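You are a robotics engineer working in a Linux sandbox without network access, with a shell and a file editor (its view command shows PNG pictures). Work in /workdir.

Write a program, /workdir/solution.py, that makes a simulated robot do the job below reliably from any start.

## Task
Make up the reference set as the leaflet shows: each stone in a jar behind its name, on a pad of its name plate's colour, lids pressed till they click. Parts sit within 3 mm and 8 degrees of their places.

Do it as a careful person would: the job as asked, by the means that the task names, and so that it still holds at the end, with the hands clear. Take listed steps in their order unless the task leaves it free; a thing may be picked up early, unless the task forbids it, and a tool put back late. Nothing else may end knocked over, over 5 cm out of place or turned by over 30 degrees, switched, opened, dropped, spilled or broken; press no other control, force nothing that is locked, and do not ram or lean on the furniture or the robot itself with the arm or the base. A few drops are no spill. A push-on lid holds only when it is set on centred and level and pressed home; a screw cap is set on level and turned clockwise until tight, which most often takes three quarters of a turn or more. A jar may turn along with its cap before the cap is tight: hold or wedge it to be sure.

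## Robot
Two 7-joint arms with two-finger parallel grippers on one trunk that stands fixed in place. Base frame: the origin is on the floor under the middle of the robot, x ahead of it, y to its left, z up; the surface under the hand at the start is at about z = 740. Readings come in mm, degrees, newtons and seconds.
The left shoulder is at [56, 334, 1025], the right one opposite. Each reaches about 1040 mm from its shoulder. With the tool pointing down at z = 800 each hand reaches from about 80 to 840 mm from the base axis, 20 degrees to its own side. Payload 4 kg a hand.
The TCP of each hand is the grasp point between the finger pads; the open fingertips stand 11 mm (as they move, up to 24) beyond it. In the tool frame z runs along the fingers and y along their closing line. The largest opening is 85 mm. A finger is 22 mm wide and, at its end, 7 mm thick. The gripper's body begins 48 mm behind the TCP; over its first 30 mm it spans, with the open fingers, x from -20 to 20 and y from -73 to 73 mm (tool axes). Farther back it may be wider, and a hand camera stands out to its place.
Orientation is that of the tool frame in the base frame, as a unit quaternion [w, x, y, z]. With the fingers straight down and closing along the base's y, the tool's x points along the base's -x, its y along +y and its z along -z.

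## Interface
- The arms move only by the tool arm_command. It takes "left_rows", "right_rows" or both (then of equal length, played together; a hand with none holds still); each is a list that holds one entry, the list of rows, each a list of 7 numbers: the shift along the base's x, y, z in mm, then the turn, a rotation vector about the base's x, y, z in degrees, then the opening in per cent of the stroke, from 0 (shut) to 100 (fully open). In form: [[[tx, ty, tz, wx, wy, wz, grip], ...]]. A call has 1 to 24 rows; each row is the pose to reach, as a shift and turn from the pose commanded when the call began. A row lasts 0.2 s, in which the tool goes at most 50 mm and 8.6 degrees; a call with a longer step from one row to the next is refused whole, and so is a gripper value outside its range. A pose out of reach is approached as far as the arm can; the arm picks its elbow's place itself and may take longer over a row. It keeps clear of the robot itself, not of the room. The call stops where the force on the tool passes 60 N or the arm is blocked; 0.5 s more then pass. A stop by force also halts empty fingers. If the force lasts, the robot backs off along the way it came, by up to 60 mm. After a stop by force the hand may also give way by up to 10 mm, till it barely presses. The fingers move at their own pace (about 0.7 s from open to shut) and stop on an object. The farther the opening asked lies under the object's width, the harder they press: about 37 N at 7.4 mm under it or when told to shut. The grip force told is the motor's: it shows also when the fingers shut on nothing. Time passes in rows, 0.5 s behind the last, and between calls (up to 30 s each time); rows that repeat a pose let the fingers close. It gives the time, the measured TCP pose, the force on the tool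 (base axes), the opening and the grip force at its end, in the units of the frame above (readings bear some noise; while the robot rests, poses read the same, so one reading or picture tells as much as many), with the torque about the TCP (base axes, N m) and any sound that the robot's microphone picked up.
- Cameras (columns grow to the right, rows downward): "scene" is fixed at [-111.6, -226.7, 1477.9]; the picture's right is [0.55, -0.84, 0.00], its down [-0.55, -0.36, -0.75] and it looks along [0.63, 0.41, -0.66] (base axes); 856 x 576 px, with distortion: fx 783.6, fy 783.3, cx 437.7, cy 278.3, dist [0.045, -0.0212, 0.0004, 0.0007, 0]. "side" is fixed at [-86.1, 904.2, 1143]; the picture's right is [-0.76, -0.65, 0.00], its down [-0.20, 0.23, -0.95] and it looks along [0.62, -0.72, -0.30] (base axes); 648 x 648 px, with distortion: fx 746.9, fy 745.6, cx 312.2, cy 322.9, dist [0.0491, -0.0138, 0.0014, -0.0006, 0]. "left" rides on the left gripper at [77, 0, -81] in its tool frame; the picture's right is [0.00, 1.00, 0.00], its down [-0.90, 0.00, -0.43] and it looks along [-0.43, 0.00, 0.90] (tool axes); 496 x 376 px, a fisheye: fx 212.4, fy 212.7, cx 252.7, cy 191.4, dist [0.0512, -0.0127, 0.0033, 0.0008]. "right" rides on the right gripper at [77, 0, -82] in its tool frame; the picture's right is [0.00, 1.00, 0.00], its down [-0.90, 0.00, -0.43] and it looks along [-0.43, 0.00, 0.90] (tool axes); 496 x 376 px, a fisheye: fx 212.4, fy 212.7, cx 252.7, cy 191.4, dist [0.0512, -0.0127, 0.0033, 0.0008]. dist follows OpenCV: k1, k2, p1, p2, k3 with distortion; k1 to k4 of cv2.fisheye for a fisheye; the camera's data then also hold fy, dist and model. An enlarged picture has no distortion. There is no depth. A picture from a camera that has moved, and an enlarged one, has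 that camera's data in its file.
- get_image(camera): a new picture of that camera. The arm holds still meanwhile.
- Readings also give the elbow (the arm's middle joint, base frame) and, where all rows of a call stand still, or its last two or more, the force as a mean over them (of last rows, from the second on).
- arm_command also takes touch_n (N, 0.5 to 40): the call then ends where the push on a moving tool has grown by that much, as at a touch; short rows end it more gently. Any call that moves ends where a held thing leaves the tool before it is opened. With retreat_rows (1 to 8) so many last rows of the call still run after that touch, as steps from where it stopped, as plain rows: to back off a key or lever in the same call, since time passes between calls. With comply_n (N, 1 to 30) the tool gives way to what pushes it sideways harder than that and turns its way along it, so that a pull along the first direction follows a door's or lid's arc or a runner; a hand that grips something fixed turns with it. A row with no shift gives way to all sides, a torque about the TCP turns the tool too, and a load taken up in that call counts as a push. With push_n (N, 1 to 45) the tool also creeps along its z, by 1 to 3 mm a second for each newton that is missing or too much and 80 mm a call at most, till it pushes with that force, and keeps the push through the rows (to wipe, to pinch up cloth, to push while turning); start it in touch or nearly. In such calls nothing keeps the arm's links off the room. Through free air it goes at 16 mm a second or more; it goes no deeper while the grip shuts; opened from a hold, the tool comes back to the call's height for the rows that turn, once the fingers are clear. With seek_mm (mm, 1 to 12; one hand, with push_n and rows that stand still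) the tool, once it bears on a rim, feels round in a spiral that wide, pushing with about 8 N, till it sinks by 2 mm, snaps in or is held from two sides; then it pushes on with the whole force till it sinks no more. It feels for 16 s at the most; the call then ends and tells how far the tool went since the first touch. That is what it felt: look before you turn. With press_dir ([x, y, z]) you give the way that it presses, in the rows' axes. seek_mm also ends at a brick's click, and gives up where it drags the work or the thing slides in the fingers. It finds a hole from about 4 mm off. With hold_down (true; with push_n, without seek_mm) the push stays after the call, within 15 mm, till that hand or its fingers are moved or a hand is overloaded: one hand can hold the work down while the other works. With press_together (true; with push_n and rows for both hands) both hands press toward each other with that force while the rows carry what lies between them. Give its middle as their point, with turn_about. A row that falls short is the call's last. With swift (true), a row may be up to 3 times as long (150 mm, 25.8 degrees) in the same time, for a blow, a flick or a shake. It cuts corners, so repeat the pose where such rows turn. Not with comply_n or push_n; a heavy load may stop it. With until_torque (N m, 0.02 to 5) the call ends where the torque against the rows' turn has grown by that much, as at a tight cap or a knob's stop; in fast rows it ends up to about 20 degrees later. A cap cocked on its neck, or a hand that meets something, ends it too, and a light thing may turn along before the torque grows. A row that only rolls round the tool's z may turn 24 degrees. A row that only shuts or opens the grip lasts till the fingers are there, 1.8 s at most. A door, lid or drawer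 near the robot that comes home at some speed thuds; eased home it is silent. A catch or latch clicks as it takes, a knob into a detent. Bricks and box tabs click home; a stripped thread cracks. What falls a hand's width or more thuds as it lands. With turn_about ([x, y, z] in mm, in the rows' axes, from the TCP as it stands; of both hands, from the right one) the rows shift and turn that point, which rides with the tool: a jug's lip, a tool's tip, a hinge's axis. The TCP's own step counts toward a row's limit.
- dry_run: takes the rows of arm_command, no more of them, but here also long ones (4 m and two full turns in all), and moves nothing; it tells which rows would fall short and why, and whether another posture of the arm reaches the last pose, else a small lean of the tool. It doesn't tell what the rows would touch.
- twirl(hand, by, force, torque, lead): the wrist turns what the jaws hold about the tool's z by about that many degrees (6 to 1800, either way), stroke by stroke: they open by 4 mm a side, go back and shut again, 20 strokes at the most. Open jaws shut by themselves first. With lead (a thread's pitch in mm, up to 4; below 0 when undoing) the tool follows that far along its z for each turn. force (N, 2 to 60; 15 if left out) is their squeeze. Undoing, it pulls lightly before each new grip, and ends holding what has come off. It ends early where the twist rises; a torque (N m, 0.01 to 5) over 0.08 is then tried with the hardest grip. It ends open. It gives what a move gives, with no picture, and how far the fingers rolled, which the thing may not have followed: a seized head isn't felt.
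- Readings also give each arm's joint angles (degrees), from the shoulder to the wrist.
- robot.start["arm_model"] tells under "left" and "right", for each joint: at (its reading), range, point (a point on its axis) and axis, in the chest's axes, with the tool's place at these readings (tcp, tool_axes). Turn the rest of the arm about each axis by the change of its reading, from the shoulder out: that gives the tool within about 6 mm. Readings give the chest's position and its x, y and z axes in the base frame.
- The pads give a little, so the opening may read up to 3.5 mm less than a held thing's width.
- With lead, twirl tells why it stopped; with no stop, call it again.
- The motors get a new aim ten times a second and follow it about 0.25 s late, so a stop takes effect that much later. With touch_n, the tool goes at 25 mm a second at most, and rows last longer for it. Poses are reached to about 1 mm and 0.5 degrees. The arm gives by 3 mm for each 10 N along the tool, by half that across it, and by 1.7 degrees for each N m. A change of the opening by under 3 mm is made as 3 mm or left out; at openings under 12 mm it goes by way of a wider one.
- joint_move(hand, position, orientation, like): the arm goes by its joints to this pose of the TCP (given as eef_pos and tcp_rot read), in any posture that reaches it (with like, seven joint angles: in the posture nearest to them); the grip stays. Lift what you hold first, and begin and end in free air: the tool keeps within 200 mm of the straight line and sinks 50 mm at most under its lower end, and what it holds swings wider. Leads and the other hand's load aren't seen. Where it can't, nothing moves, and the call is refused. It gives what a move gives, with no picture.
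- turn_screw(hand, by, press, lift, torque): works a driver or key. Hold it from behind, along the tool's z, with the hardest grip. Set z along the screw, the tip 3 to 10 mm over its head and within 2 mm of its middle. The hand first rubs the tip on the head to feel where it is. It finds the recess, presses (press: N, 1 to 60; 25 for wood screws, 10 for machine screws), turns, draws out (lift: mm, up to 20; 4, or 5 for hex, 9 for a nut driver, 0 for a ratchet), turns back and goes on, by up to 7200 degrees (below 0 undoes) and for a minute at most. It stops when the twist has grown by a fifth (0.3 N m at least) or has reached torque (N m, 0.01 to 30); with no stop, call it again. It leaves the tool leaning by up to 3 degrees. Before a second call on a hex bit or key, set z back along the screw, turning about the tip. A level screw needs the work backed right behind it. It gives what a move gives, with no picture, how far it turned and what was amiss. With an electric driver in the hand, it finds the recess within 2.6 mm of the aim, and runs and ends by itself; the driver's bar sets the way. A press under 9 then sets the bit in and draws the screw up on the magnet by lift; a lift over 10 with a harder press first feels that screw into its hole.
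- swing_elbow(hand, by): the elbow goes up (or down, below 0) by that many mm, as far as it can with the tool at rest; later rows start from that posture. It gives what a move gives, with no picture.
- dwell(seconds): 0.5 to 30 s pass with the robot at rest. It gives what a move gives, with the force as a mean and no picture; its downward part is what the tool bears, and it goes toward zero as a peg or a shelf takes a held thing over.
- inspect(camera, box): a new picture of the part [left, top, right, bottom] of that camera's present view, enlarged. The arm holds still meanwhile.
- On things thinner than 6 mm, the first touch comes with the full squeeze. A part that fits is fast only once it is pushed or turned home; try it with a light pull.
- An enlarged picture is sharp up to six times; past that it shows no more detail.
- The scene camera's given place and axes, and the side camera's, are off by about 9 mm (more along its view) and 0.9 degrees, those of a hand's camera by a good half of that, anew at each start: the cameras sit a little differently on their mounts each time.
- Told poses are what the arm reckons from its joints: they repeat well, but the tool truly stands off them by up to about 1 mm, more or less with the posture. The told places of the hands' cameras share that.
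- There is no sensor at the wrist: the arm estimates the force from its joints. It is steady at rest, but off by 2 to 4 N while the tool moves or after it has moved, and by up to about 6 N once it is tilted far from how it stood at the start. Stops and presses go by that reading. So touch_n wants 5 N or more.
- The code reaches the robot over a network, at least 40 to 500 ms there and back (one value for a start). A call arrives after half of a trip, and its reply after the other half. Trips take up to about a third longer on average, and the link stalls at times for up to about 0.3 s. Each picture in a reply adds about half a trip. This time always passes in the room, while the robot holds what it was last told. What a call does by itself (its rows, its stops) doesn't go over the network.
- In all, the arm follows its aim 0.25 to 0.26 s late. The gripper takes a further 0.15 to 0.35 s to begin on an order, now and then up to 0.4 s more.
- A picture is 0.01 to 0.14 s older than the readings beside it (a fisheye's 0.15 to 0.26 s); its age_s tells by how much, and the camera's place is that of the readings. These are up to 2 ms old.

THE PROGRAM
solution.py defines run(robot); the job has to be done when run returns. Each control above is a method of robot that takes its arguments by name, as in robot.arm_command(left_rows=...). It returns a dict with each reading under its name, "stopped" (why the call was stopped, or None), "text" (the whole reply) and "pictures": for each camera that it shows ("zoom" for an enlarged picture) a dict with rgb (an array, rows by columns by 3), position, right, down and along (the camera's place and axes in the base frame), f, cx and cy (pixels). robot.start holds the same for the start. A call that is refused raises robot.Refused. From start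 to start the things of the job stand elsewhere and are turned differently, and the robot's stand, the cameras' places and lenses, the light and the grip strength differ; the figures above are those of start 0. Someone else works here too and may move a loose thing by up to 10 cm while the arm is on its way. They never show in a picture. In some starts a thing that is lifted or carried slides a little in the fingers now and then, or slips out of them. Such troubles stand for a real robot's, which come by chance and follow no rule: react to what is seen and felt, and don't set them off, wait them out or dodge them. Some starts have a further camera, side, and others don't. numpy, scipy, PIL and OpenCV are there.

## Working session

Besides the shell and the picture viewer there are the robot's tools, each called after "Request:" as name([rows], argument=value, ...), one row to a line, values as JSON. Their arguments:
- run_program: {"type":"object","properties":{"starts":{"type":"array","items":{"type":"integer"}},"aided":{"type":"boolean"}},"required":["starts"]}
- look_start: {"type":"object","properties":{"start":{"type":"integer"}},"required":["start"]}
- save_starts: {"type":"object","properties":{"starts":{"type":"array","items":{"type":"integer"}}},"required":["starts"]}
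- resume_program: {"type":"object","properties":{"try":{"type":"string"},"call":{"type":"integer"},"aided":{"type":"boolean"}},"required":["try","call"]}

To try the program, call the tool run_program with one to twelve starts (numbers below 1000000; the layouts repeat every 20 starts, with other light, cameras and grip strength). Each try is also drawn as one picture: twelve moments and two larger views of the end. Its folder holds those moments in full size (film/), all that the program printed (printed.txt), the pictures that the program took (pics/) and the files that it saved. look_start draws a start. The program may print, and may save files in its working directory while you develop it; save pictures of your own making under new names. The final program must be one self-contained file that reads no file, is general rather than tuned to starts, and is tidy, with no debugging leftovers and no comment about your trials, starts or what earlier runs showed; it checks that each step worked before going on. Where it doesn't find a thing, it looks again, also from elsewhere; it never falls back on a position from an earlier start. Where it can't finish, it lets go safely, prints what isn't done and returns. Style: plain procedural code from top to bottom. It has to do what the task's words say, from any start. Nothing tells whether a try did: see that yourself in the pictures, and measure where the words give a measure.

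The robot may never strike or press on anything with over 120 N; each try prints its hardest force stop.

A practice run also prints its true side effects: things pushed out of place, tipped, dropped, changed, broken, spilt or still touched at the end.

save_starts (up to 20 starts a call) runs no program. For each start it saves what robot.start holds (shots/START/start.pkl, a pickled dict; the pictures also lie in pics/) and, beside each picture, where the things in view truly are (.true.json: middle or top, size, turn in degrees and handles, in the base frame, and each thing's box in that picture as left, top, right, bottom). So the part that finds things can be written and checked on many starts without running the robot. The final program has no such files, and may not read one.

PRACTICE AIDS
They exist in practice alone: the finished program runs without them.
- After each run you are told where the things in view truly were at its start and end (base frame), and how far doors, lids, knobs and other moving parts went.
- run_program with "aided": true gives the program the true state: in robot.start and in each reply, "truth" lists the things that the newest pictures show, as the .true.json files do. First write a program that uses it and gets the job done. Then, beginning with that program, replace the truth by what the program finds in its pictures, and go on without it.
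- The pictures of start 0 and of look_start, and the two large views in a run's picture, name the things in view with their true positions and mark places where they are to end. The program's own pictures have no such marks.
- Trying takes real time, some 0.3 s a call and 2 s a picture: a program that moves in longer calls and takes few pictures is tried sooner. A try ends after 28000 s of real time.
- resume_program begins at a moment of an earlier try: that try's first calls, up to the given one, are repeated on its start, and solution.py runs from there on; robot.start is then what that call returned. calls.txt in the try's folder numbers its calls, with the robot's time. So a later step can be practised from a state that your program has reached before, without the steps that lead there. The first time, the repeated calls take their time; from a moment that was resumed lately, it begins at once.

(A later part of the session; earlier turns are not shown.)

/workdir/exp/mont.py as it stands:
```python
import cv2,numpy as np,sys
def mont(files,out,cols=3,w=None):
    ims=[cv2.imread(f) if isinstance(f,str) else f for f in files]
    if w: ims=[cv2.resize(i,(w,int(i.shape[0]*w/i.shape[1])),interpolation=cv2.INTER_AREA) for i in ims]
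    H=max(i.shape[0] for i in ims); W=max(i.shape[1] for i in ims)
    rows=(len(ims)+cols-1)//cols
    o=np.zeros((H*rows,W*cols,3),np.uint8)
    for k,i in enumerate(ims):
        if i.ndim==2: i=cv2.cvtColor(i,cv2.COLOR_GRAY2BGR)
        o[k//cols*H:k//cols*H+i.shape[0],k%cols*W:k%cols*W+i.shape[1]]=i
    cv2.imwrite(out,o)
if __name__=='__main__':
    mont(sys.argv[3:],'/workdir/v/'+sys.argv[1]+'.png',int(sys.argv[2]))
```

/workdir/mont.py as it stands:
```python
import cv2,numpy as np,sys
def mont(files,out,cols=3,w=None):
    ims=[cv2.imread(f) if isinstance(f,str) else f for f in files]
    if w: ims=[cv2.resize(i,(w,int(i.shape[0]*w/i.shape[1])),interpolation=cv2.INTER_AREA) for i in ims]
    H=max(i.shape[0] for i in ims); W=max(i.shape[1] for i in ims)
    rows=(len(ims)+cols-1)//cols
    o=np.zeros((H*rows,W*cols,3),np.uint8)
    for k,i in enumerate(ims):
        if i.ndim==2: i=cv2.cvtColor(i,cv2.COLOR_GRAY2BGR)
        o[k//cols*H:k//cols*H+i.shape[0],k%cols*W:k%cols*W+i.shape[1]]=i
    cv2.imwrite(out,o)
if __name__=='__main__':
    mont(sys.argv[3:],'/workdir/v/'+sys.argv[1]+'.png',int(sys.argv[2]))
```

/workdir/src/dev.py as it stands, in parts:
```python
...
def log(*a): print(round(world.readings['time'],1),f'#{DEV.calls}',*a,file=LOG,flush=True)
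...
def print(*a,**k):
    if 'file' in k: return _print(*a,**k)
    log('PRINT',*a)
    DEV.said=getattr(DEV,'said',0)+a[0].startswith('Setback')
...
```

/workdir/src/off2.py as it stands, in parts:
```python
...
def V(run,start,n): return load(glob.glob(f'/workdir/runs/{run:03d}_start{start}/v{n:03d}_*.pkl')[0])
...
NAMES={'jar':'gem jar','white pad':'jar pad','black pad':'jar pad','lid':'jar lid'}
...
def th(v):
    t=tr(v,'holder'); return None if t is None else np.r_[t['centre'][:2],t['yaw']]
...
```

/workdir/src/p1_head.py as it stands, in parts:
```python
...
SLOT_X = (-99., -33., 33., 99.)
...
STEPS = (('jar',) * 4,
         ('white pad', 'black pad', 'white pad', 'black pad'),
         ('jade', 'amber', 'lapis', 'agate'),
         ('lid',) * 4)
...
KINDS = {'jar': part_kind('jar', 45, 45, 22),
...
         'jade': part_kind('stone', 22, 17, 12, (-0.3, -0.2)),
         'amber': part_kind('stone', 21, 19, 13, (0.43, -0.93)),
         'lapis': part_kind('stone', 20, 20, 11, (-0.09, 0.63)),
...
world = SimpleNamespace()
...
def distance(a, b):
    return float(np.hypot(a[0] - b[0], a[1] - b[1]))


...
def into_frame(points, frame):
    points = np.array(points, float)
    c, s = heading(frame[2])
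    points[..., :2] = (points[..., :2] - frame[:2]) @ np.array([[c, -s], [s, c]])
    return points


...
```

Request:
run_program(starts=[40,41,42,44,45,46,47,48,49,50,51,53], aided=true)

```text
start 40: the program ran to its end; ended at 899 s after 500 calls; force stops 0; side effects: none; picture: runs/024_start40/film.png
truly, at the start (base frame, mm): jar holder middle [422.0, 216.0, 752.0], turned -122.0 degrees; gem jar middle [441.0, 443.0, 751.0], turned -95.0 degrees; jar pad middle [577.0, 220.0, 751.0], turned 5.0 degrees; jade stone middle [525.0, -59.0, 746.0], turned -58.0 degrees; gem jar middle [469.0, 545.0, 751.0], turned -93.0 degrees; jar pad middle [615.0, 357.0, 751.0], turned -90.0 degrees; amber stone middle [584.0, 145.0, 746.0], turned 90.0 degrees; gem jar middle [514.0, 413.0, 751.0], turned -88.0 degrees; jar pad middle [640.0, 138.0, 751.0], turned -22.0 degrees; lapis stone middle [430.0, 38.0, 745.0], turned -47.0 degrees; gem jar middle [577.0, 540.0, 751.0], turned -103.0 degrees; jar pad middle [573.0, 298.0, 751.0], turned -121.0 degrees; agate stone middle [470.0, -31.0, 746.0], turned 6.0 degrees; jar lid middle [400.0, -41.0, 752.0], turned -128.0 degrees; jar lid middle [680.0, -113.0, 752.0], turned -65.0 degrees; jar lid middle [588.0, -79.0, 752.0], turned -84.0 degrees
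truly, at the end (base frame, mm): jar holder middle [422.0, 216.0, 752.0], turned -122.0 degrees; gem jar middle [448.0, 238.0, 767.0], turned -117.0 degrees; jar pad middle [483.0, 296.0, 771.0], turned 156.0 degrees; jade stone middle [483.0, 297.0, 784.0], turned -121.0 degrees; gem jar middle [414.0, 182.0, 767.0], turned 95.0 degrees; jar pad middle [379.0, 127.0, 771.0], turned -96.0 degrees; amber stone middle [448.0, 239.0, 784.0], turned 59.0 degrees; gem jar middle [483.0, 296.0, 767.0], turned -110.0 degrees; jar pad middle [414.0, 183.0, 771.0], turned 0.0 degrees; lapis stone middle [413.0, 183.0, 783.0], turned 134.0 degrees; gem jar middle [379.0, 126.0, 767.0], turned 86.0 degrees; jar pad middle [447.0, 239.0, 771.0], turned -136.0 degrees; agate stone middle [375.0, 128.0, 784.0], turned -111.0 degrees; jar lid middle [338.0, 145.0, 777.0], turned -132.0 degrees; jar lid middle [602.0, -9.0, 763.0], turned -102.0 degrees; jar lid middle [491.0, 109.0, 752.0], turned -118.0 degrees
5

start 41: the program ran to its end; ended at 563 s after 415 calls; force stops 0; side effects: none; picture: runs/024_start41/film.png
truly, at the start (base frame, mm): jar holder middle [494.0, 128.0, 752.0], turned 159.0 degrees; gem jar middle [456.0, 316.0, 751.0], turned -118.0 degrees; jar pad middle [599.0, 284.0, 751.0], turned -92.0 degrees; jade stone middle [633.0, -82.0, 746.0], turned -156.0 degrees; gem jar middle [549.0, 377.0, 751.0], turned -112.0 degrees; jar pad middle [681.0, 272.0, 751.0], turned 16.0 degrees; amber stone middle [424.0, -10.0, 746.0], turned -76.0 degrees; gem jar middle [624.0, 385.0, 751.0], turned -117.0 degrees; jar pad middle [698.0, 83.0, 751.0], turned -105.0 degrees; lapis stone middle [623.0, -38.0, 745.0], turned 151.0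 degrees; gem jar middle [573.0, 501.0, 751.0], turned -97.0 degrees; jar pad middle [700.0, 139.0, 751.0], turned 15.0 degrees; agate stone middle [485.0, -40.0, 746.0], turned 38.0 degrees; jar lid middle [477.0, -155.0, 752.0], turned -113.0 degrees; jar lid middle [605.0, -163.0, 752.0], turned -75.0 degrees; jar lid middle [717.0, -100.0, 752.0], turned -110.0 degrees
truly, at the end (base frame, mm): jar holder middle [494.0, 128.0, 752.0], turned 159.0 degrees; gem jar middle [582.0, 84.0, 767.0], turned 81.0 degrees; jar pad middle [460.0, 131.0, 771.0], turned 109.0 degrees; jade stone middle [486.0, 159.0, 771.0], turned 130.0 degrees; gem jar middle [521.0, 107.0, 767.0], turned -2.0 degrees; jar pad middle [398.0, 154.0, 771.0], turned 20.0 degrees; amber stone middle [530.0, 148.0, 771.0], turned -72.0 degrees; gem jar middle [460.0, 131.0, 767.0], turned 52.0 degrees; jar pad middle [582.0, 83.0, 771.0], turned -95.0 degrees; lapis stone middle [421.0, 220.0, 727.0], turned 44.0 degrees; gem jar middle [398.0, 154.0, 767.0], turned -99.0 degrees; jar pad middle [520.0, 107.0, 771.0], turned 123.0 degrees; agate stone middle [503.0, 139.0, 771.0], turned 40.0 degrees; jar lid middle [477.0, -155.0, 752.0], turned -113.0 degrees; jar lid middle [605.0, -163.0, 752.0], turned -75.0 degrees; jar lid middle [717.0, -100.0, 752.0], turned -110.0 degrees
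3

start 42: the program ran to its end; ended at 675 s after 482 calls; force stops 0; side effects: none; picture: runs/024_start42/film.png
truly, at the start (base frame, mm): jar holder middle [529.0, 70.0, 752.0], turned -85.0 degrees; gem jar middle [491.0, 278.0, 751.0], turned -69.0 degrees; jar pad middle [623.0, 115.0, 751.0], turned 49.0 degrees; jade stone middle [536.0, -213.0, 746.0], turned -120.0 degrees; gem jar middle [393.0, 288.0, 751.0], turned -92.0 degrees; jar pad middle [644.0, 171.0, 751.0], turned -102.0 degrees; amber stone middle [533.0, -158.0, 746.0], turned -82.0 degrees; gem jar middle [579.0, 277.0, 751.0], turned 147.0 degrees; jar pad middle [642.0, -52.0, 751.0], turned -99.0 degrees; lapis stone middle [430.0, -35.0, 745.0], turned -14.0 degrees; gem jar middle [544.0, 371.0, 751.0], turned -126.0 degrees; jar pad middle [621.0, 57.0, 751.0], turned -92.0 degrees; agate stone middle [561.0, -121.0, 746.0], turned 6.0 degrees; jar lid middle [420.0, -118.0, 752.0], turned -113.0 degrees; jar lid middle [575.0, -289.0, 752.0], turned -109.0 degrees; jar lid middle [622.0, -198.0, 752.0], turned -79.0 degrees
truly, at the end (base frame, mm): 
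5

start 44: the program ran to its end; ended at 786 s after 428 calls; force stops 0; side effects: none; picture: runs/024_start44/film.png
truly, at the start (base frame, mm): jar holder middle [460.0, 192.0, 752.0], turned 13.0 degrees; gem jar middle [510.0, 338.0, 751.0], turned -82.0 degrees; jar pad middle [645.0, 162.0, 751.0], turned -175.0 degrees; jade stone middle [638.0, -80.0, 746.0], turned -113.0 degrees; gem jar middle [465.0, 441.0, 751.0], turned -72.0 degrees; jar pad middle [650.0, 268.0, 751.0], turned -33.0 degrees; amber stone middle [508.0, 52.0, 746.0], turned -66.0 degrees; gem jar middle [662.0, 342.0, 751.0], turned -74.0 degrees; jar pad middle [675.0, 21.0, 751.0], turned 25.0 degrees; lapis stone middle [465.0, -51.0, 745.0], turned -56.0 degrees; gem jar middle [655.0, 445.0, 751.0], turned -114.0 degrees; jar pad middle [675.0, 89.0, 751.0], turned -101.0 degrees; agate stone middle [594.0, -35.0, 746.0], turned 18.0 degrees; jar lid middle [494.0, -173.0, 752.0], turned -81.0 degrees; jar lid middle [617.0, -204.0, 752.0], turned -73.0 degrees; jar lid middle [695.0, -159.0, 752.0], turned -102.0 degrees
truly, at the end (base frame, mm): jar holder middle [495.0, 228.0, 752.0], turned 14.0 degrees; gem jar middle [525.0, 247.0, 767.0], turned 64.0 degrees; jar pad middle [645.0, 162.0, 751.0], turned -175.0 degrees; jade stone middle [638.0, -80.0, 746.0], turned -113.0 degrees; gem jar middle [396.0, 214.0, 767.0], turned -52.0 degrees; jar pad middle [650.0, 268.0, 751.0], turned -33.0 degrees; amber stone middle [508.0, 52.0, 746.0], turned -66.0 degrees; gem jar middle [356.0, 273.0, 751.0], turned -69.0 degrees; jar pad middle [675.0, 21.0, 751.0], turned 25.0 degrees; lapis stone middle [465.0, -51.0, 745.0], turned -56.0 degrees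; gem jar middle [482.0, 286.0, 762.0], turned -170.0 degrees; jar pad middle [675.0, 89.0, 751.0], turned -101.0 degrees; agate stone middle [594.0, -35.0, 746.0], turned 18.0 degrees; jar lid middle [494.0, -173.0, 752.0], turned -81.0 degrees; jar lid middle [438.0, 237.0, 777.0], turned -70.0 degrees; jar lid middle [384.0, 334.0, 752.0], turned 119.0 degrees
0

start 45: the program ran to its end; ended at 470 s after 344 calls; force stops 0; side effects: none; picture: runs/024_start45/film.png
truly, at the start (base frame, mm): jar holder middle [483.0, 92.0, 752.0], turned 167.0 degrees; gem jar middle [554.0, 257.0, 751.0], turned 22.0 degrees; jar pad middle [617.0, 245.0, 751.0], turned -90.0 degrees; jade stone middle [624.0, -145.0, 746.0], turned -89.0 degrees; gem jar middle [476.0, 350.0, 751.0], turned -90.0 degrees; jar pad middle [679.0, 187.0, 751.0], turned -99.0 degrees; amber stone middle [580.0, -46.0, 746.0], turned -57.0 degrees; gem jar middle [558.0, 343.0, 751.0], turned 177.0 degrees; jar pad middle [671.0, 29.0, 751.0], turned -100.0 degrees; lapis stone middle [582.0, -94.0, 745.0], turned -28.0 degrees; gem jar middle [678.0, 401.0, 751.0], turned -87.0 degrees; jar pad middle [669.0, 85.0, 751.0], turned 154.0 degrees; agate stone middle [535.0, -20.0, 746.0], turned -27.0 degrees; jar lid middle [474.0, -114.0, 752.0], turned -91.0 degrees; jar lid middle [556.0, -244.0, 752.0], turned -81.0 degrees; jar lid middle [699.0, -133.0, 752.0], turned -111.0 degrees
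truly, at the end (base frame, mm): jar holder middle [483.0, 92.0, 752.0], turned 167.0 degrees; gem jar middle [577.0, 59.0, 767.0], turned -20.0 degrees; jar pad middle [576.0, 59.0, 771.0], turned 55.0 degrees; jade stone middle [447.0, 93.0, 766.0], turned -67.0 degrees; gem jar middle [449.0, 89.0, 767.0], turned 98.0 degrees; jar pad middle [679.0, 187.0, 751.0], turned -99.0 degrees; amber stone middle [360.0, -21.0, 747.0], turned -170.0 degrees; gem jar middle [514.0, 74.0, 767.0], turned 144.0 degrees; jar pad middle [420.0, 145.0, 776.0], turned -101.0 degrees; lapis stone middle [414.0, 43.0, 745.0], turned -3.0 degrees; gem jar middle [385.0, 104.0, 767.0], turned -96.0 degrees; jar pad middle [371.0, 140.0, 779.0], turned 159.0 degrees; agate stone middle [544.0, 38.0, 771.0], turned -31.0 degrees; jar lid middle [474.0, -114.0, 752.0], turned -91.0 degrees; jar lid middle [556.0, -244.0, 752.0], turned -81.0 degrees; jar lid middle [699.0, -133.0, 752.0], turned -111.0 degrees
1

start 46: the program ran to its end; ended at 490 s after 270 calls; force stops 0; side effects: none; picture: runs/024_start46/film.png
truly, at the start (base frame, mm): jar holder middle [380.0, 147.0, 752.0], turned -85.0 degrees; gem jar middle [535.0, 216.0, 751.0], turned -105.0 degrees; jar pad middle [615.0, 191.0, 751.0], turned -108.0 degrees; jade stone middle [624.0, -56.0, 746.0], turned 73.0 degrees; gem jar middle [358.0, 360.0, 751.0], turned -111.0 degrees; jar pad middle [659.0, 283.0, 751.0], turned -86.0 degrees; amber stone middle [368.0, -39.0, 746.0], turned -100.0 degrees; gem jar middle [568.0, 318.0, 751.0], turned -175.0 degrees; jar pad middle [628.0, 43.0, 751.0], turned -78.0 degrees; lapis stone middle [483.0, 42.0, 745.0], turned -77.0 degrees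; gem jar middle [534.0, 399.0, 751.0], turned -81.0 degrees; jar pad middle [536.0, 109.0, 751.0], turned -147.0 degrees; agate stone middle [435.0, -73.0, 746.0], turned 10.0 degrees; jar lid middle [493.0, -204.0, 752.0], turned -87.0 degrees; jar lid middle [626.0, -200.0, 752.0], turned -87.0 degrees; jar lid middle [609.0, -134.0, 752.0], turned -91.0 degrees
truly, at the end (base frame, mm): jar holder middle [323.0, 180.0, 752.0], turned -85.0 degrees; gem jar middle [358.0, 134.0, 776.0], turned -108.0 degrees; jar pad middle [615.0, 191.0, 751.0], turned -108.0 degrees; jade stone middle [624.0, -56.0, 746.0], turned 73.0 degrees; gem jar middle [325.0, 280.0, 767.0], turned -116.0 degrees; jar pad middle [659.0, 283.0, 751.0], turned -86.0 degrees; amber stone middle [368.0, -39.0, 746.0], turned -100.0 degrees; gem jar middle [280.0, 250.0, 776.0], turned -172.0 degrees; jar pad middle [628.0, 43.0, 751.0], turned -78.0 degrees; lapis stone middle [483.0, 42.0, 745.0], turned -77.0 degrees; gem jar middle [288.0, 198.0, 776.0], turned -80.0 degrees; jar pad middle [536.0, 109.0, 751.0], turned -147.0 degrees; agate stone middle [435.0, -73.0, 746.0], turned 10.0 degrees; jar lid middle [493.0, -204.0, 752.0], turned -87.0 degrees; jar lid middle [225.0, 77.0, 752.0], turned -81.0 degrees; jar lid middle [304.0, 392.0, 752.0], turned 102.0 degrees
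0

start 47: the program ran to its end; ended at 664 s after 454 calls; force stops 0; side effects: none; picture: runs/024_start47/film.png
truly, at the start (base frame, mm): jar holder middle [373.0, 182.0, 752.0], turned -171.0 degrees; gem jar middle [393.0, 342.0, 751.0], turned -108.0 degrees; jar pad middle [581.0, 135.0, 751.0], turned -120.0 degrees; jade stone middle [616.0, -37.0, 746.0], turned -107.0 degrees; gem jar middle [472.0, 383.0, 751.0], turned -77.0 degrees; jar pad middle [553.0, 245.0, 751.0], turned -86.0 degrees; amber stone middle [443.0, 76.0, 746.0], turned -46.0 degrees; gem jar middle [581.0, 330.0, 751.0], turned -87.0 degrees; jar pad middle [632.0, 78.0, 751.0], turned -76.0 degrees; lapis stone middle [470.0, 2.0, 745.0], turned -9.0 degrees; gem jar middle [561.0, 394.0, 751.0], turned -82.0 degrees; jar pad middle [610.0, 197.0, 751.0], turned -47.0 degrees; agate stone middle [349.0, -15.0, 746.0], turned 12.0 degrees; jar lid middle [482.0, -195.0, 752.0], turned -87.0 degrees; jar lid middle [570.0, -244.0, 752.0], turned -109.0 degrees; jar lid middle [656.0, -150.0, 752.0], turned -60.0 degrees
truly, at the end (base frame, mm): jar holder middle [373.0, 182.0, 752.0], turned -171.0 degrees; gem jar middle [473.0, 187.0, 767.0], turned -148.0 degrees; jar pad middle [473.0, 187.0, 771.0], turned -124.0 degrees; jade stone middle [214.0, 254.0, 746.0], turned -52.0 degrees; gem jar middle [407.0, 178.0, 767.0], turned -105.0 degrees; jar pad middle [407.0, 178.0, 771.0], turned -98.0 degrees; amber stone middle [359.0, 236.0, 747.0], turned 24.0 degrees; gem jar middle [342.0, 167.0, 767.0], turned 72.0 degrees; jar pad middle [343.0, 166.0, 771.0], turned 107.0 degrees; lapis stone middle [344.0, 163.0, 784.0], turned -136.0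 degrees; gem jar middle [278.0, 156.0, 767.0], turned -93.0 degrees; jar pad middle [278.0, 156.0, 771.0], turned -61.0 degrees; agate stone middle [663.0, 225.0, 746.0], turned 92.0 degrees; jar lid middle [482.0, -195.0, 752.0], turned -87.0 degrees; jar lid middle [570.0, -244.0, 752.0], turned -109.0 degrees; jar lid middle [656.0, -150.0, 752.0], turned -60.0 degrees
3

start 48: the program ran to its end; ended at 671 s after 482 calls; force stops 0; side effects: none; picture: runs/024_start48/film.png
truly, at the start (base frame, mm): jar holder middle [468.0, 127.0, 752.0], turned 56.0 degrees; gem jar middle [407.0, 313.0, 751.0], turned -84.0 degrees; jar pad middle [617.0, 158.0, 751.0], turned -94.0 degrees; jade stone middle [434.0, -74.0, 746.0], turned -110.0 degrees; gem jar middle [495.0, 339.0, 751.0], turned -56.0 degrees; jar pad middle [621.0, 241.0, 751.0], turned -98.0 degrees; amber stone middle [508.0, -96.0, 746.0], turned -87.0 degrees; gem jar middle [588.0, 316.0, 751.0], turned -102.0 degrees; jar pad middle [624.0, 47.0, 751.0], turned -82.0 degrees; lapis stone middle [556.0, -73.0, 745.0], turned -56.0 degrees; gem jar middle [679.0, 423.0, 751.0], turned -106.0 degrees; jar pad middle [627.0, 103.0, 751.0], turned -88.0 degrees; agate stone middle [378.0, -106.0, 746.0], turned 6.0 degrees; jar lid middle [448.0, -258.0, 752.0], turned -151.0 degrees; jar lid middle [595.0, -207.0, 752.0], turned -72.0 degrees; jar lid middle [627.0, -117.0, 752.0], turned -87.0 degrees
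truly, at the end (base frame, mm): jar holder middle [468.0, 127.0, 752.0], turned 56.0 degrees; gem jar middle [405.0, 50.0, 767.0], turned 62.0 degrees; jar pad middle [406.0, 49.0, 771.0], turned -5.0 degrees; jade stone middle [405.0, 50.0, 784.0], turned -124.0 degrees; gem jar middle [442.0, 105.0, 767.0], turned -49.0 degrees; jar pad middle [442.0, 104.0, 771.0], turned -98.0 degrees; amber stone middle [630.0, 39.0, 746.0], turned -105.0 degrees; gem jar middle [478.0, 159.0, 767.0], turned 153.0 degrees; jar pad middle [478.0, 160.0, 771.0], turned 152.0 degrees; lapis stone middle [540.0, 166.0, 770.0], turned -47.0 degrees; gem jar middle [515.0, 215.0, 767.0], turned -110.0 degrees; jar pad middle [515.0, 214.0, 771.0], turned -90.0 degrees; agate stone middle [461.0, 70.0, 771.0], turned 7.0 degrees; jar lid middle [448.0, -258.0, 752.0], turned -151.0 degrees; jar lid middle [307.0, 107.0, 752.0], turned 172.0 degrees; jar lid middle [377.0, 228.0, 752.0], turned -179.0 degrees
4

start 49: the program ran to its end; ended at 714 s after 462 calls; force stops 0; side effects: none; picture: runs/024_start49/film.png
truly, at the start (base frame, mm): jar holder middle [490.0, 65.0, 752.0], turned -103.0 degrees; gem jar middle [464.0, 269.0, 751.0], turned -96.0 degrees; jar pad middle [632.0, 112.0, 751.0], turned -77.0 degrees; jade stone middle [555.0, -190.0, 746.0], turned 160.0 degrees; gem jar middle [395.0, 356.0, 751.0], turned -116.0 degrees; jar pad middle [633.0, 210.0, 751.0], turned -84.0 degrees; amber stone middle [459.0, -115.0, 746.0], turned -109.0 degrees; gem jar middle [583.0, 272.0, 751.0], turned -104.0 degrees; jar pad middle [618.0, 2.0, 751.0], turned -93.0 degrees; lapis stone middle [542.0, -112.0, 745.0], turned -22.0 degrees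; gem jar middle [506.0, 352.0, 751.0], turned -62.0 degrees; jar pad middle [603.0, 55.0, 751.0], turned -79.0 degrees; agate stone middle [401.0, -135.0, 746.0], turned -20.0 degrees; jar lid middle [424.0, -207.0, 752.0], turned -77.0 degrees; jar lid middle [495.0, -287.0, 752.0], turned -156.0 degrees; jar lid middle [723.0, -142.0, 752.0], turned -97.0 degrees
truly, at the end (base frame, mm): jar holder middle [490.0, 65.0, 752.0], turned -103.0 degrees; gem jar middle [523.0, 159.0, 767.0], turned -109.0 degrees; jar pad middle [523.0, 158.0, 771.0], turned -90.0 degrees; jade stone middle [523.0, 158.0, 784.0], turned 78.0 degrees; gem jar middle [477.0, -33.0, 767.0], turned -120.0 degrees; jar pad middle [508.0, 95.0, 771.0], turned -90.0 degrees; amber stone middle [497.0, 60.0, 774.0], turned 96.0 degrees; gem jar middle [508.0, 95.0, 767.0], turned -98.0 degrees; jar pad middle [492.0, 32.0, 771.0], turned -179.0 degrees; lapis stone middle [482.0, 6.0, 773.0], turned -22.0 degrees; gem jar middle [493.0, 31.0, 767.0], turned -64.0 degrees; jar pad middle [477.0, -34.0, 771.0], turned -101.0 degrees; agate stone middle [550.0, 201.0, 746.0], turned 157.0 degrees; jar lid middle [478.0, 126.0, 783.0], turned -78.0 degrees; jar lid middle [519.0, 296.0, 752.0], turned 110.0 degrees; jar lid middle [723.0, -142.0, 752.0], turned -97.0 degrees
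4

start 50: the program ran to its end; ended at 467 s after 270 calls; force stops 0; side effects: none; picture: runs/024_start50/film.png
truly, at the start (base frame, mm): jar holder middle [437.0, 203.0, 752.0], turned 9.0 degrees; gem jar middle [437.0, 342.0, 751.0], turned -68.0 degrees; jar pad middle [634.0, 234.0, 751.0], turned -100.0 degrees; jade stone middle [436.0, -40.0, 746.0], turned -141.0 degrees; gem jar middle [491.0, 452.0, 751.0], turned -84.0 degrees; jar pad middle [555.0, 356.0, 751.0], turned -112.0 degrees; amber stone middle [455.0, 38.0, 746.0], turned -44.0 degrees; gem jar middle [636.0, 390.0, 751.0], turned -108.0 degrees; jar pad middle [602.0, 4.0, 751.0], turned 128.0 degrees; lapis stone middle [612.0, -48.0, 745.0], turned 74.0 degrees; gem jar middle [611.0, 479.0, 751.0], turned -67.0 degrees; jar pad middle [638.0, 143.0, 751.0], turned -72.0 degrees; agate stone middle [468.0, -90.0, 746.0], turned -8.0 degrees; jar lid middle [428.0, -183.0, 752.0], turned -89.0 degrees; jar lid middle [538.0, -189.0, 752.0], turned -91.0 degrees; jar lid middle [633.0, -117.0, 752.0], turned -108.0 degrees
truly, at the end (base frame, mm): jar holder middle [437.0, 203.0, 752.0], turned 9.0 degrees; gem jar middle [337.0, 197.0, 767.0], turned 31.0 degrees; jar pad middle [639.0, 236.0, 751.0], turned -99.0 degrees; jade stone middle [436.0, -40.0, 746.0], turned -141.0 degrees; gem jar middle [285.0, 210.0, 762.0], turned -78.0 degrees; jar pad middle [555.0, 356.0, 751.0], turned -112.0 degrees; amber stone middle [455.0, 38.0, 746.0], turned -44.0 degrees; gem jar middle [577.0, 157.0, 762.0], turned -141.0 degrees; jar pad middle [602.0, 4.0, 751.0], turned 128.0 degrees; lapis stone middle [612.0, -48.0, 745.0], turned 74.0 degrees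; gem jar middle [624.0, 211.0, 761.0], turned -51.0 degrees; jar pad middle [638.0, 143.0, 751.0], turned -72.0 degrees; agate stone middle [468.0, -90.0, 746.0], turned -8.0 degrees; jar lid middle [428.0, -183.0, 752.0], turned -89.0 degrees; jar lid middle [538.0, -189.0, 752.0], turned -91.0 degrees; jar lid middle [381.0, 209.0, 779.0], turned -104.0 degrees
0

start 51: the program ran to its end; ended at 691 s after 427 calls; force stops 0; side effects: none; picture: runs/024_start51/film.png
truly, at the start (base frame, mm): jar holder middle [413.0, 92.0, 752.0], turned -162.0 degrees; gem jar middle [470.0, 270.0, 751.0], turned -92.0 degrees; jar pad middle [616.0, 171.0, 751.0], turned -89.0 degrees; jade stone middle [576.0, -113.0, 746.0], turned -113.0 degrees; gem jar middle [361.0, 335.0, 751.0], turned -56.0 degrees; jar pad middle [608.0, 240.0, 751.0], turned -20.0 degrees; amber stone middle [465.0, -51.0, 746.0], turned -47.0 degrees; gem jar middle [536.0, 277.0, 751.0], turned -78.0 degrees; jar pad middle [534.0, -55.0, 751.0], turned -125.0 degrees; lapis stone middle [629.0, -86.0, 745.0], turned -17.0 degrees; gem jar middle [556.0, 429.0, 751.0], turned -62.0 degrees; jar pad middle [617.0, 31.0, 751.0], turned -80.0 degrees; agate stone middle [420.0, -84.0, 746.0], turned -96.0 degrees; jar lid middle [413.0, -215.0, 752.0], turned -53.0 degrees; jar lid middle [515.0, -225.0, 752.0], turned -100.0 degrees; jar lid middle [685.0, -134.0, 752.0], turned -105.0 degrees
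truly, at the end (base frame, mm): jar holder middle [413.0, 92.0, 752.0], turned -162.0 degrees; gem jar middle [511.0, 112.0, 767.0], turned -134.0 degrees; jar pad middle [511.0, 112.0, 771.0], turned 160.0 degrees; jade stone middle [374.0, 15.0, 746.0], turned 172.0 degrees; gem jar middle [385.0, 72.0, 767.0], turned 142.0 degrees; jar pad middle [447.0, 92.0, 771.0], turned -45.0 degrees; amber stone middle [505.0, 160.0, 771.0], turned -48.0 degrees; gem jar middle [447.0, 92.0, 767.0], turned -101.0 degrees; jar pad middle [385.0, 72.0, 771.0], turned 95.0 degrees; lapis stone middle [469.0, 116.0, 770.0], turned -27.0 degrees; gem jar middle [322.0, 52.0, 767.0], turned -64.0 degrees; jar pad middle [323.0, 51.0, 771.0], turned 18.0 degrees; agate stone middle [479.0, 94.0, 771.0], turned -63.0 degrees; jar lid middle [413.0, -215.0, 752.0], turned -53.0 degrees; jar lid middle [515.0, -225.0, 752.0], turned -100.0 degrees; jar lid middle [685.0, -134.0, 752.0], turned -105.0 degrees
3

start 53: the program ran to its end; ended at 773 s after 474 calls; force stops 0; side effects: none; picture: runs/024_start53/film.png
truly, at the start (base frame, mm): jar holder middle [444.0, 146.0, 752.0], turned -81.0 degrees; gem jar middle [460.0, 329.0, 751.0], turned -94.0 degrees; jar pad middle [548.0, 152.0, 751.0], turned -120.0 degrees; jade stone middle [621.0, -12.0, 746.0], turned -132.0 degrees; gem jar middle [393.0, 376.0, 751.0], turned -77.0 degrees; jar pad middle [635.0, 202.0, 751.0], turned -78.0 degrees; amber stone middle [427.0, -33.0, 746.0], turned 145.0 degrees; gem jar middle [565.0, 255.0, 751.0], turned -66.0 degrees; jar pad middle [576.0, 82.0, 751.0], turned -92.0 degrees; lapis stone middle [575.0, 27.0, 745.0], turned -25.0 degrees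; gem jar middle [607.0, 432.0, 751.0], turned -51.0 degrees; jar pad middle [643.0, 128.0, 751.0], turned 87.0 degrees; agate stone middle [476.0, -121.0, 746.0], turned -33.0 degrees; jar lid middle [497.0, -235.0, 752.0], turned -54.0 degrees; jar lid middle [570.0, -195.0, 752.0], turned -90.0 degrees; jar lid middle [677.0, -155.0, 752.0], turned -120.0 degrees
truly, at the end (base frame, mm): jar holder middle [444.0, 146.0, 752.0], turned -81.0 degrees; gem jar middle [439.0, 245.0, 767.0], turned -96.0 degrees; jar pad middle [439.0, 246.0, 771.0], turned -130.0 degrees; jade stone middle [439.0, 245.0, 784.0], turned -81.0 degrees; gem jar middle [459.0, 116.0, 767.0], turned -82.0 degrees; jar pad middle [449.0, 180.0, 771.0], turned -56.0 degrees; amber stone middle [446.0, 186.0, 787.0], turned -46.0 degrees; gem jar middle [449.0, 179.0, 767.0], turned -56.0 degrees; jar pad middle [459.0, 115.0, 771.0], turned -141.0 degrees; lapis stone middle [459.0, 113.0, 783.0], turned -142.0 degrees; gem jar middle [470.0, 49.0, 767.0], turned -51.0 degrees; jar pad middle [470.0, 49.0, 771.0], turned 78.0 degrees; agate stone middle [470.0, 49.0, 784.0], turned -79.0 degrees; jar lid middle [448.0, 195.0, 786.0], turned -54.0 degrees; jar lid middle [284.0, 118.0, 752.0], turned 12.0 degrees; jar lid middle [414.0, 148.0, 777.0], turned -147.0 degrees
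5
```

```bash
cd /workdir/src; cat > strayset.py <<'E'
from off2 import *
import re
D=[]
for lg in sorted(glob.glob('/workdir/runs/024_*/log.txt')):
    s=int(lg.split('start')[1].split('/')[0]); prev={}
    for name,n in re.findall(r'THROWN (.*) v(\d+)',open(lg).read()):
        n=int(n); vs=[V(24,s,k) for k in(n-2,n-1,n,n+1)]
        T={}
        for v in vs:
            for t in v.d['truth']:
                if NAMES.get(name,name) in t['name']: T[tuple(t['centre'])]=t
        step=[name in q for q in STEPS].index(True); h=th(vs[1]); out=[]
        for c,t in T.items():
            l=into_frame(np.array(c[:2]),h)
            if any(distance(l,(SLOT_X[k],10))<3 and world.layers[k]>step and t['tilt']<5 and c[2]<790 and abs(c[2]-740-KINDS[name].seat-KINDS[name].height/2)<2 for k in range(4)): continue
            if abs(l[0])<230 and abs(l[1])<140: out.append((c,l.round().astype(int).tolist(),int(c[2]-740),t['tilt']))
        new=[o for o in out if not any(np.linalg.norm(np.subtract(o[0],p))<3 for p in prev.get(name,[])) ]
        prev[name]=[o[0] for o in out]
        D.append((s,n,name,out))
        print(s,n,name,''.join(map(str,world.layers)),[o[1:] for o in new if (abs(o[1][0])<170 and abs(o[1][1])<80) or o[3]>3],end=' | ')
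    print()
pickle.dump(D,open('/workdir/v/stray.pkl','wb'))
E
python3 strayset.py | sed 's/, /,/g'
```

```text
40 117 lid 3333 [] | 40 123 lid 3333 [] | 40 129 lid 3333 [([105,-34],37,0)] | 40 138 lid 3333 [([54,115],12,180)] | 
41 83 jade 2222 [] | 41 89 amber 2222 [([-26,-31],31,0)] | 41 95 lapis 2222 [([99,58],5,180)] | 41 102 agate 2222 [([-4,-13],31,0)] | 41 109 jade 2222 [([19,-26],31,0)] | 41 115 lapis 2222 [([101,-60],-13,176)] | 
42 114 lid 3333 [([3,-7],48,90)] | 42 120 lid 3333 [([35,29],47,31)] | 42 126 lid 3333 [] | 42 135 lid 3333 [] | 
44 62 jar 0000 [([-99,10],27,0),([-120,77],12,4)] | 44 68 jar 0000 [([5,-23],36,0)] | 44 75 jar 0000 [([33,10],27,0),([-124,77],11,0),([7,-43],36,0)] | 44 85 lid 0000 [([-27,-29],37,0)] | 44 93 lid 0000 [([-53,23],37,0),([-82,130],12,180)] | 
45 64 black pad 2111 [([119,-23],39,14)] | 45 70 white pad 2111 [([73,-37],36,0),([119,-23],39,14)] | 45 77 jade 2111 [([35,7],26,158)] | 45 83 amber 2111 [([94,138],7,157)] | 45 89 lapis 2111 [([56,63],5,0)] | 45 96 agate 2111 [([-72,39],31,0)] | 
46 46 jar 1000 [([49,31],36,0)] | 46 52 jar 1000 [([-73,-37],36,0)] | 46 58 jar 1000 [([-21,-33],36,0)] | 46 64 lid 1000 [([-213,0],12,180)] | 46 70 lid 1000 [([94,-44],37,0)] | 46 77 lid 1000 [([94,-107],12,180)] | 
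47 82 jade 2222 [([146,-96],6,158)] | 47 89 amber 2222 [([5,-56],7,158)] | 47 95 lapis 2222 [([153,11],5,180)] | 47 101 agate 2222 [([-114,-94],6,156)] | 47 109 lapis 2222 [([32,14],44,164)] | 47 116 agate 2222 [([-93,76],6,156)] | 47 125 agate 2222 [] | 
48 90 amber 3222 [] | 48 96 lapis 3222 [([73,-38],30,0)] | 48 103 agate 3222 [([-51,-26],31,0)] | 48 110 amber 3222 [] | 48 117 amber 3222 [] | 48 123 lid 3222 [([33,132],12,180)] | 48 129 lid 3222 [([-106,118],12,180)] | 48 135 lid 3222 [([-107,122],12,180)] | 
49 89 amber 3222 [([5,7],34,130)] | 49 95 lapis 3222 [([59,5],33,127)] | 49 101 agate 3222 [([-150,96],6,156)] | 49 107 agate 3222 [([-155,13],7,115)] | 49 117 lid 3222 [] | 49 123 lid 3222 [] | 49 129 lid 3222 [([-57,-25],43,17)] | 
50 37 jar 1000 [([-149,31],22,78)] | 50 43 jar 1000 [([131,-59],22,59)] | 50 49 jar 1000 [([131,-67],22,78),([186,-21],21,136)] | 50 61 lid 1000 [([-54,15],39,13)] | 50 69 lid 1000 [] | 
51 83 jade 2222 [([61,61],6,158)] | 51 90 amber 2222 [([-109,-36],31,0)] | 51 96 lapis 2222 [] | 51 102 agate 2222 [([-63,18],31,180)] | 51 119 lapis 2222 [([-61,-6],30,0)] | 
53 108 lid 3333 [] | 53 114 lid 3333 [([31,25],47,30)] | 53 120 lid 3333 [([-7,-29],37,180)] | 53 126 lid 3333 [] | 53 135 lid 3333 [([-48,12],46,27)] | 
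```

```bash
cd /workdir/src; ls -la; cat build.sh; wc -l p*.py dev.py drop.py throw.py; cat p1_head.py
```

```text
total 204
drwxr-xr-x  2 agent agent  4096 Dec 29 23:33 .
drwxr-xr-x 10 agent agent  4096 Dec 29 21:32 ..
-rw-r--r--  1 agent agent  9769 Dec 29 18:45 aid_task.py
-rwxr-xr-x  1 agent agent   384 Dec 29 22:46 build.sh
-rw-r--r--  1 agent agent  6514 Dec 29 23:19 dev.py
-rw-r--r--  1 agent agent  2053 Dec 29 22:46 drop.py
-rw-r--r--  1 agent agent   115 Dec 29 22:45 ed.py
-rw-r--r--  1 agent agent  2027 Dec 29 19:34 off.py
-rw-r--r--  1 agent agent  1577 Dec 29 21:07 off2.py
-rw-r--r--  1 agent agent  5435 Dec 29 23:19 p1_head.py
-rw-r--r--  1 agent agent  9635 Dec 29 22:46 p2_motion.py
-rw-r--r--  1 agent agent 11744 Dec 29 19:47 p3_camera.py
-rw-r--r--  1 agent agent  9447 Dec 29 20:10 p4_parts.py
-rw-r--r--  1 agent agent 22569 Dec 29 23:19 p5_task.py
-rw-r--r--  1 agent agent   663 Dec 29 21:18 padstat.py
-rw-r--r--  1 agent agent   650 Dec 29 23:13 prof.py
-rw-r--r--  1 agent agent   893 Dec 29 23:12 seatstat.py
-rw-r--r--  1 agent agent  1255 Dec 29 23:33 strayset.py
-rw-r--r--  1 agent agent   862 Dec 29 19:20 t1.py
-rw-r--r--  1 agent agent   946 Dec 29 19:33 t10.py
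-rw-r--r--  1 agent agent   698 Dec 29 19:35 t11.py
-rw-r--r--  1 agent agent   960 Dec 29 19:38 t12.py
-rw-r--r--  1 agent agent   588 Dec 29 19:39 t13.py
-rw-r--r--  1 agent agent   982 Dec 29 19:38 t14.py
-rw-r--r--  1 agent agent   352 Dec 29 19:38 t15.py
-rw-r--r--  1 agent agent   816 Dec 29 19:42 t16.py
-rw-r--r--  1 agent agent   917 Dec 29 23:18 t17.py
-rw-r--r--  1 agent agent   837 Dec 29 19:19 t2.py
-rw-r--r--  1 agent agent   623 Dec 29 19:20 t3.py
-rw-r--r--  1 agent agent   434 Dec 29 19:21 t4.py
-rw-r--r--  1 agent agent  1996 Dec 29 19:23 t5.py
-rw-r--r--  1 agent agent  2707 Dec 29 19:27 t6.py
-rw-r--r--  1 agent agent   555 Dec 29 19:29 t7.py
-rw-r--r--  1 agent agent  1609 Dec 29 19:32 t8.py
-rw-r--r--  1 agent agent   995 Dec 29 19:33 t9.py
-rw-r--r--  1 agent agent  1668 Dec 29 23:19 throw.py
#!/bin/bash
cd /workdir/src
if [ "$1" = final ]; then cat p[1-9]_*.py > ../solution.py; else cat p[1-9]_*.py dev.py > ../solution.py; fi
if [ "$1" = drop ]; then (echo "DROP_RATE,DROP_ROWS,DROP_KINDS=$2,$3,'${4:-jar pad stone lid}'"; cat drop.py) >> ../solution.py; fi
python3 -m py_compile ../solution.py && wc -l ../solution.py
python3 -m pyflakes ../solution.py 2>/dev/null | head
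  135 p1_head.py
  231 p2_motion.py
  235 p3_camera.py
  175 p4_parts.py
  525 p5_task.py
   10 padstat.py
   12 prof.py
   99 dev.py
   35 drop.py
   30 throw.py
 1487 total
"""Makes up the gemstone reference set in the leaflet's order: jars, pads, stones, lids.

Lengths are in mm and angles in degrees. A pose is [x, y, z, yaw, pitch, roll] of the TCP, with the
fingers straight down at zero pitch and roll. Heights of parts are counted from the table.
"""
from functools import lru_cache
from types import SimpleNamespace

import cv2
import numpy as np
from scipy.optimize import least_squares
from scipy.spatial.transform import Rotation

HANDS = ('left', 'right')
SIDE = {'left': 1, 'right': -1}
SHOULDER = {'left': np.array([56., 334.]), 'right': np.array([56., -334.])}
PARKING = {'left': np.array([450., 560.]), 'right': np.array([480., -480.])}
EASY_POSTURE = [-20, 20, -10, 85, 0, 75, 160]
FINGERS_DOWN = Rotation.from_euler('y', 180, degrees=True)
STROKE = 85.
# How far the fingertips stand beyond the TCP, against the opening.
TIP_REACH = ([0, 16, 32, 40, 45, 55, 70, 85], [24.2, 24.3, 23.4, 22.6, 22., 20.2, 16.4, 10.9])
HIGH = 290.
# Beyond the reach of the upright hand, the fingers slant outward by up to this much.
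MOST_LEAN = 28
# A hand's camera rides this far behind and above the TCP.
EYE_BEHIND, EYE_ABOVE = 77., 81.
# How far a hand camera is likely to sit off its given place and axes.
MOUNT_PLAY = np.array([4, 4, 8, 0.5, 0.5, 0.5])

# The holder's frame: x runs from JADE to AGATE, y away from the name plates.
HOLDER_SIZE = (270., 90., 25.)
SLOT_X = (-99., -33., 33., 99.)
POCKET_Y, POCKET_RADIUS = 10., 20.5
PLATE_Y, PLATE_SIZE, PLATE_TOP = -29.07, (48., 15.), 25.75
PLATE_SHADE = (1, -1, 1, -1)
HOLDER_TINT = np.array([0.03, 0.15])
LEAFLET_WIDTH, LEAFLET_HEIGHT, LEAFLET_DEPTH, LEAFLET_SLOPE = 420., 265., 215., np.radians(61)

STEPS = (('jar',) * 4,
         ('white pad', 'black pad', 'white pad', 'black pad'),
         ('jade', 'amber', 'lapis', 'agate'),
         ('lid',) * 4)

# Radius and height of the circular edges that show on each round part.
RINGS = {'jar': ((16.5, 22), (16.5, 5), (20, 5), (20, 16), (22.4, 16), (20, 0)),
         'pad': ((16, 21.5), (12.2, 20.5), (13, 22), (11.5, 18), (16, 0)),
         'lid': ((22.8, 21.5), (20.4, 8.5), (23, 8.5), (20.4, 21.3), (23, 0))}
# Those of them that tell a part in its slot from what lies under it. A lid stands a little high till it is pressed.
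SEATED_RINGS = {'jar': ((16.5, 5), (22.4, 16)),
                'pad': ((16, 21.5), (12.2, 20.5)),
                'lid': ((22.8, 23), (23, 10), (20.4, 10))}

# The fingers come down `margin` wider than the part, with their tips to `hold` above its underside, and shut
# in stages to `squeezes` under its width. Its underside has to pass the `rim`, is let go at `release`,
# and ends at `seat`.
HANDLING = {'jar': dict(margin=14, hold=9, squeezes=(8,), rim=25, release=14, seat=16),
            'pad': dict(margin=14, hold=9, squeezes=(1, 4), rim=38, release=30, seat=20),
            'stone': dict(margin=11, hold=2, squeezes=(4,), rim=43, release=40, seat=38),
            'lid': dict(margin=14, hold=7, squeezes=(8,), rim=38, release=31, seat=32)}


def part_kind(family, length, width, height, tint=(0, 0), shade=0):
    """The tint is the part's log ratios of red and blue to green, its shade the log brightness; both less the table's."""
    return SimpleNamespace(family=family, length=length, width=width, height=height, tint=np.array(tint), shade=shade,
                           **HANDLING[family])


KINDS = {'jar': part_kind('jar', 45, 45, 22),
         'white pad': part_kind('pad', 32, 32, 22, shade=0.45),
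         'black pad': part_kind('pad', 32, 32, 22, shade=-0.9),
         'jade': part_kind('stone', 22, 17, 12, (-0.3, -0.2)),
         'amber': part_kind('stone', 21, 19, 13, (0.43, -0.93)),
         'lapis': part_kind('stone', 20, 20, 11, (-0.09, 0.63)),
         'agate': part_kind('stone', 22, 16, 12, (0.76, -0.15)),
         'lid': part_kind('lid', 46, 46, 24)}

# All that the program has found out so far; begin() fills it.
world = SimpleNamespace()


class Setback(Exception):
    """A step didn't go as planned and has to be looked at again."""


# ---------------------------------------------------------------- geometry

def heading(yaw):
    return np.array([np.cos(np.radians(yaw)), np.sin(np.radians(yaw))])


def wrap(angle, period=360):
    return (angle + period / 2) % period - period / 2


def distance(a, b):
    return float(np.hypot(a[0] - b[0], a[1] - b[1]))


def from_frame(points, frame):
    """Takes points from a level frame [x, y, yaw] to the base frame."""
    points = np.array(points, float)
    c, s = heading(frame[2])
    points[..., :2] = points[..., :2] @ np.array([[c, s], [-s, c]]) + frame[:2]
    return points


def into_frame(points, frame):
    points = np.array(points, float)
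    c, s = heading(frame[2])
    points[..., :2] = (points[..., :2] - frame[:2]) @ np.array([[c, -s], [s, c]])
    return points


def slot_place(slot):
    return from_frame([SLOT_X[slot], POCKET_Y], world.holder)


def stack_top(slot):
    """The height of what has been built up in a slot."""
    return max([0] + [KINDS[step[slot]].seat + KINDS[step[slot]].height for step in STEPS[:world.layers[slot]]])


def tip_reach(gap):
    return float(np.interp(gap, *TIP_REACH))


def attitude(pose):
    return Rotation.from_euler('ZYX', pose[3:], degrees=True) * FINGERS_DOWN


def pose_at(hand, place, height, yaw):
    arm = world.arms[hand]
    return np.array([place[0], place[1], arm.table + height, yaw, arm.lean, 0.])
```

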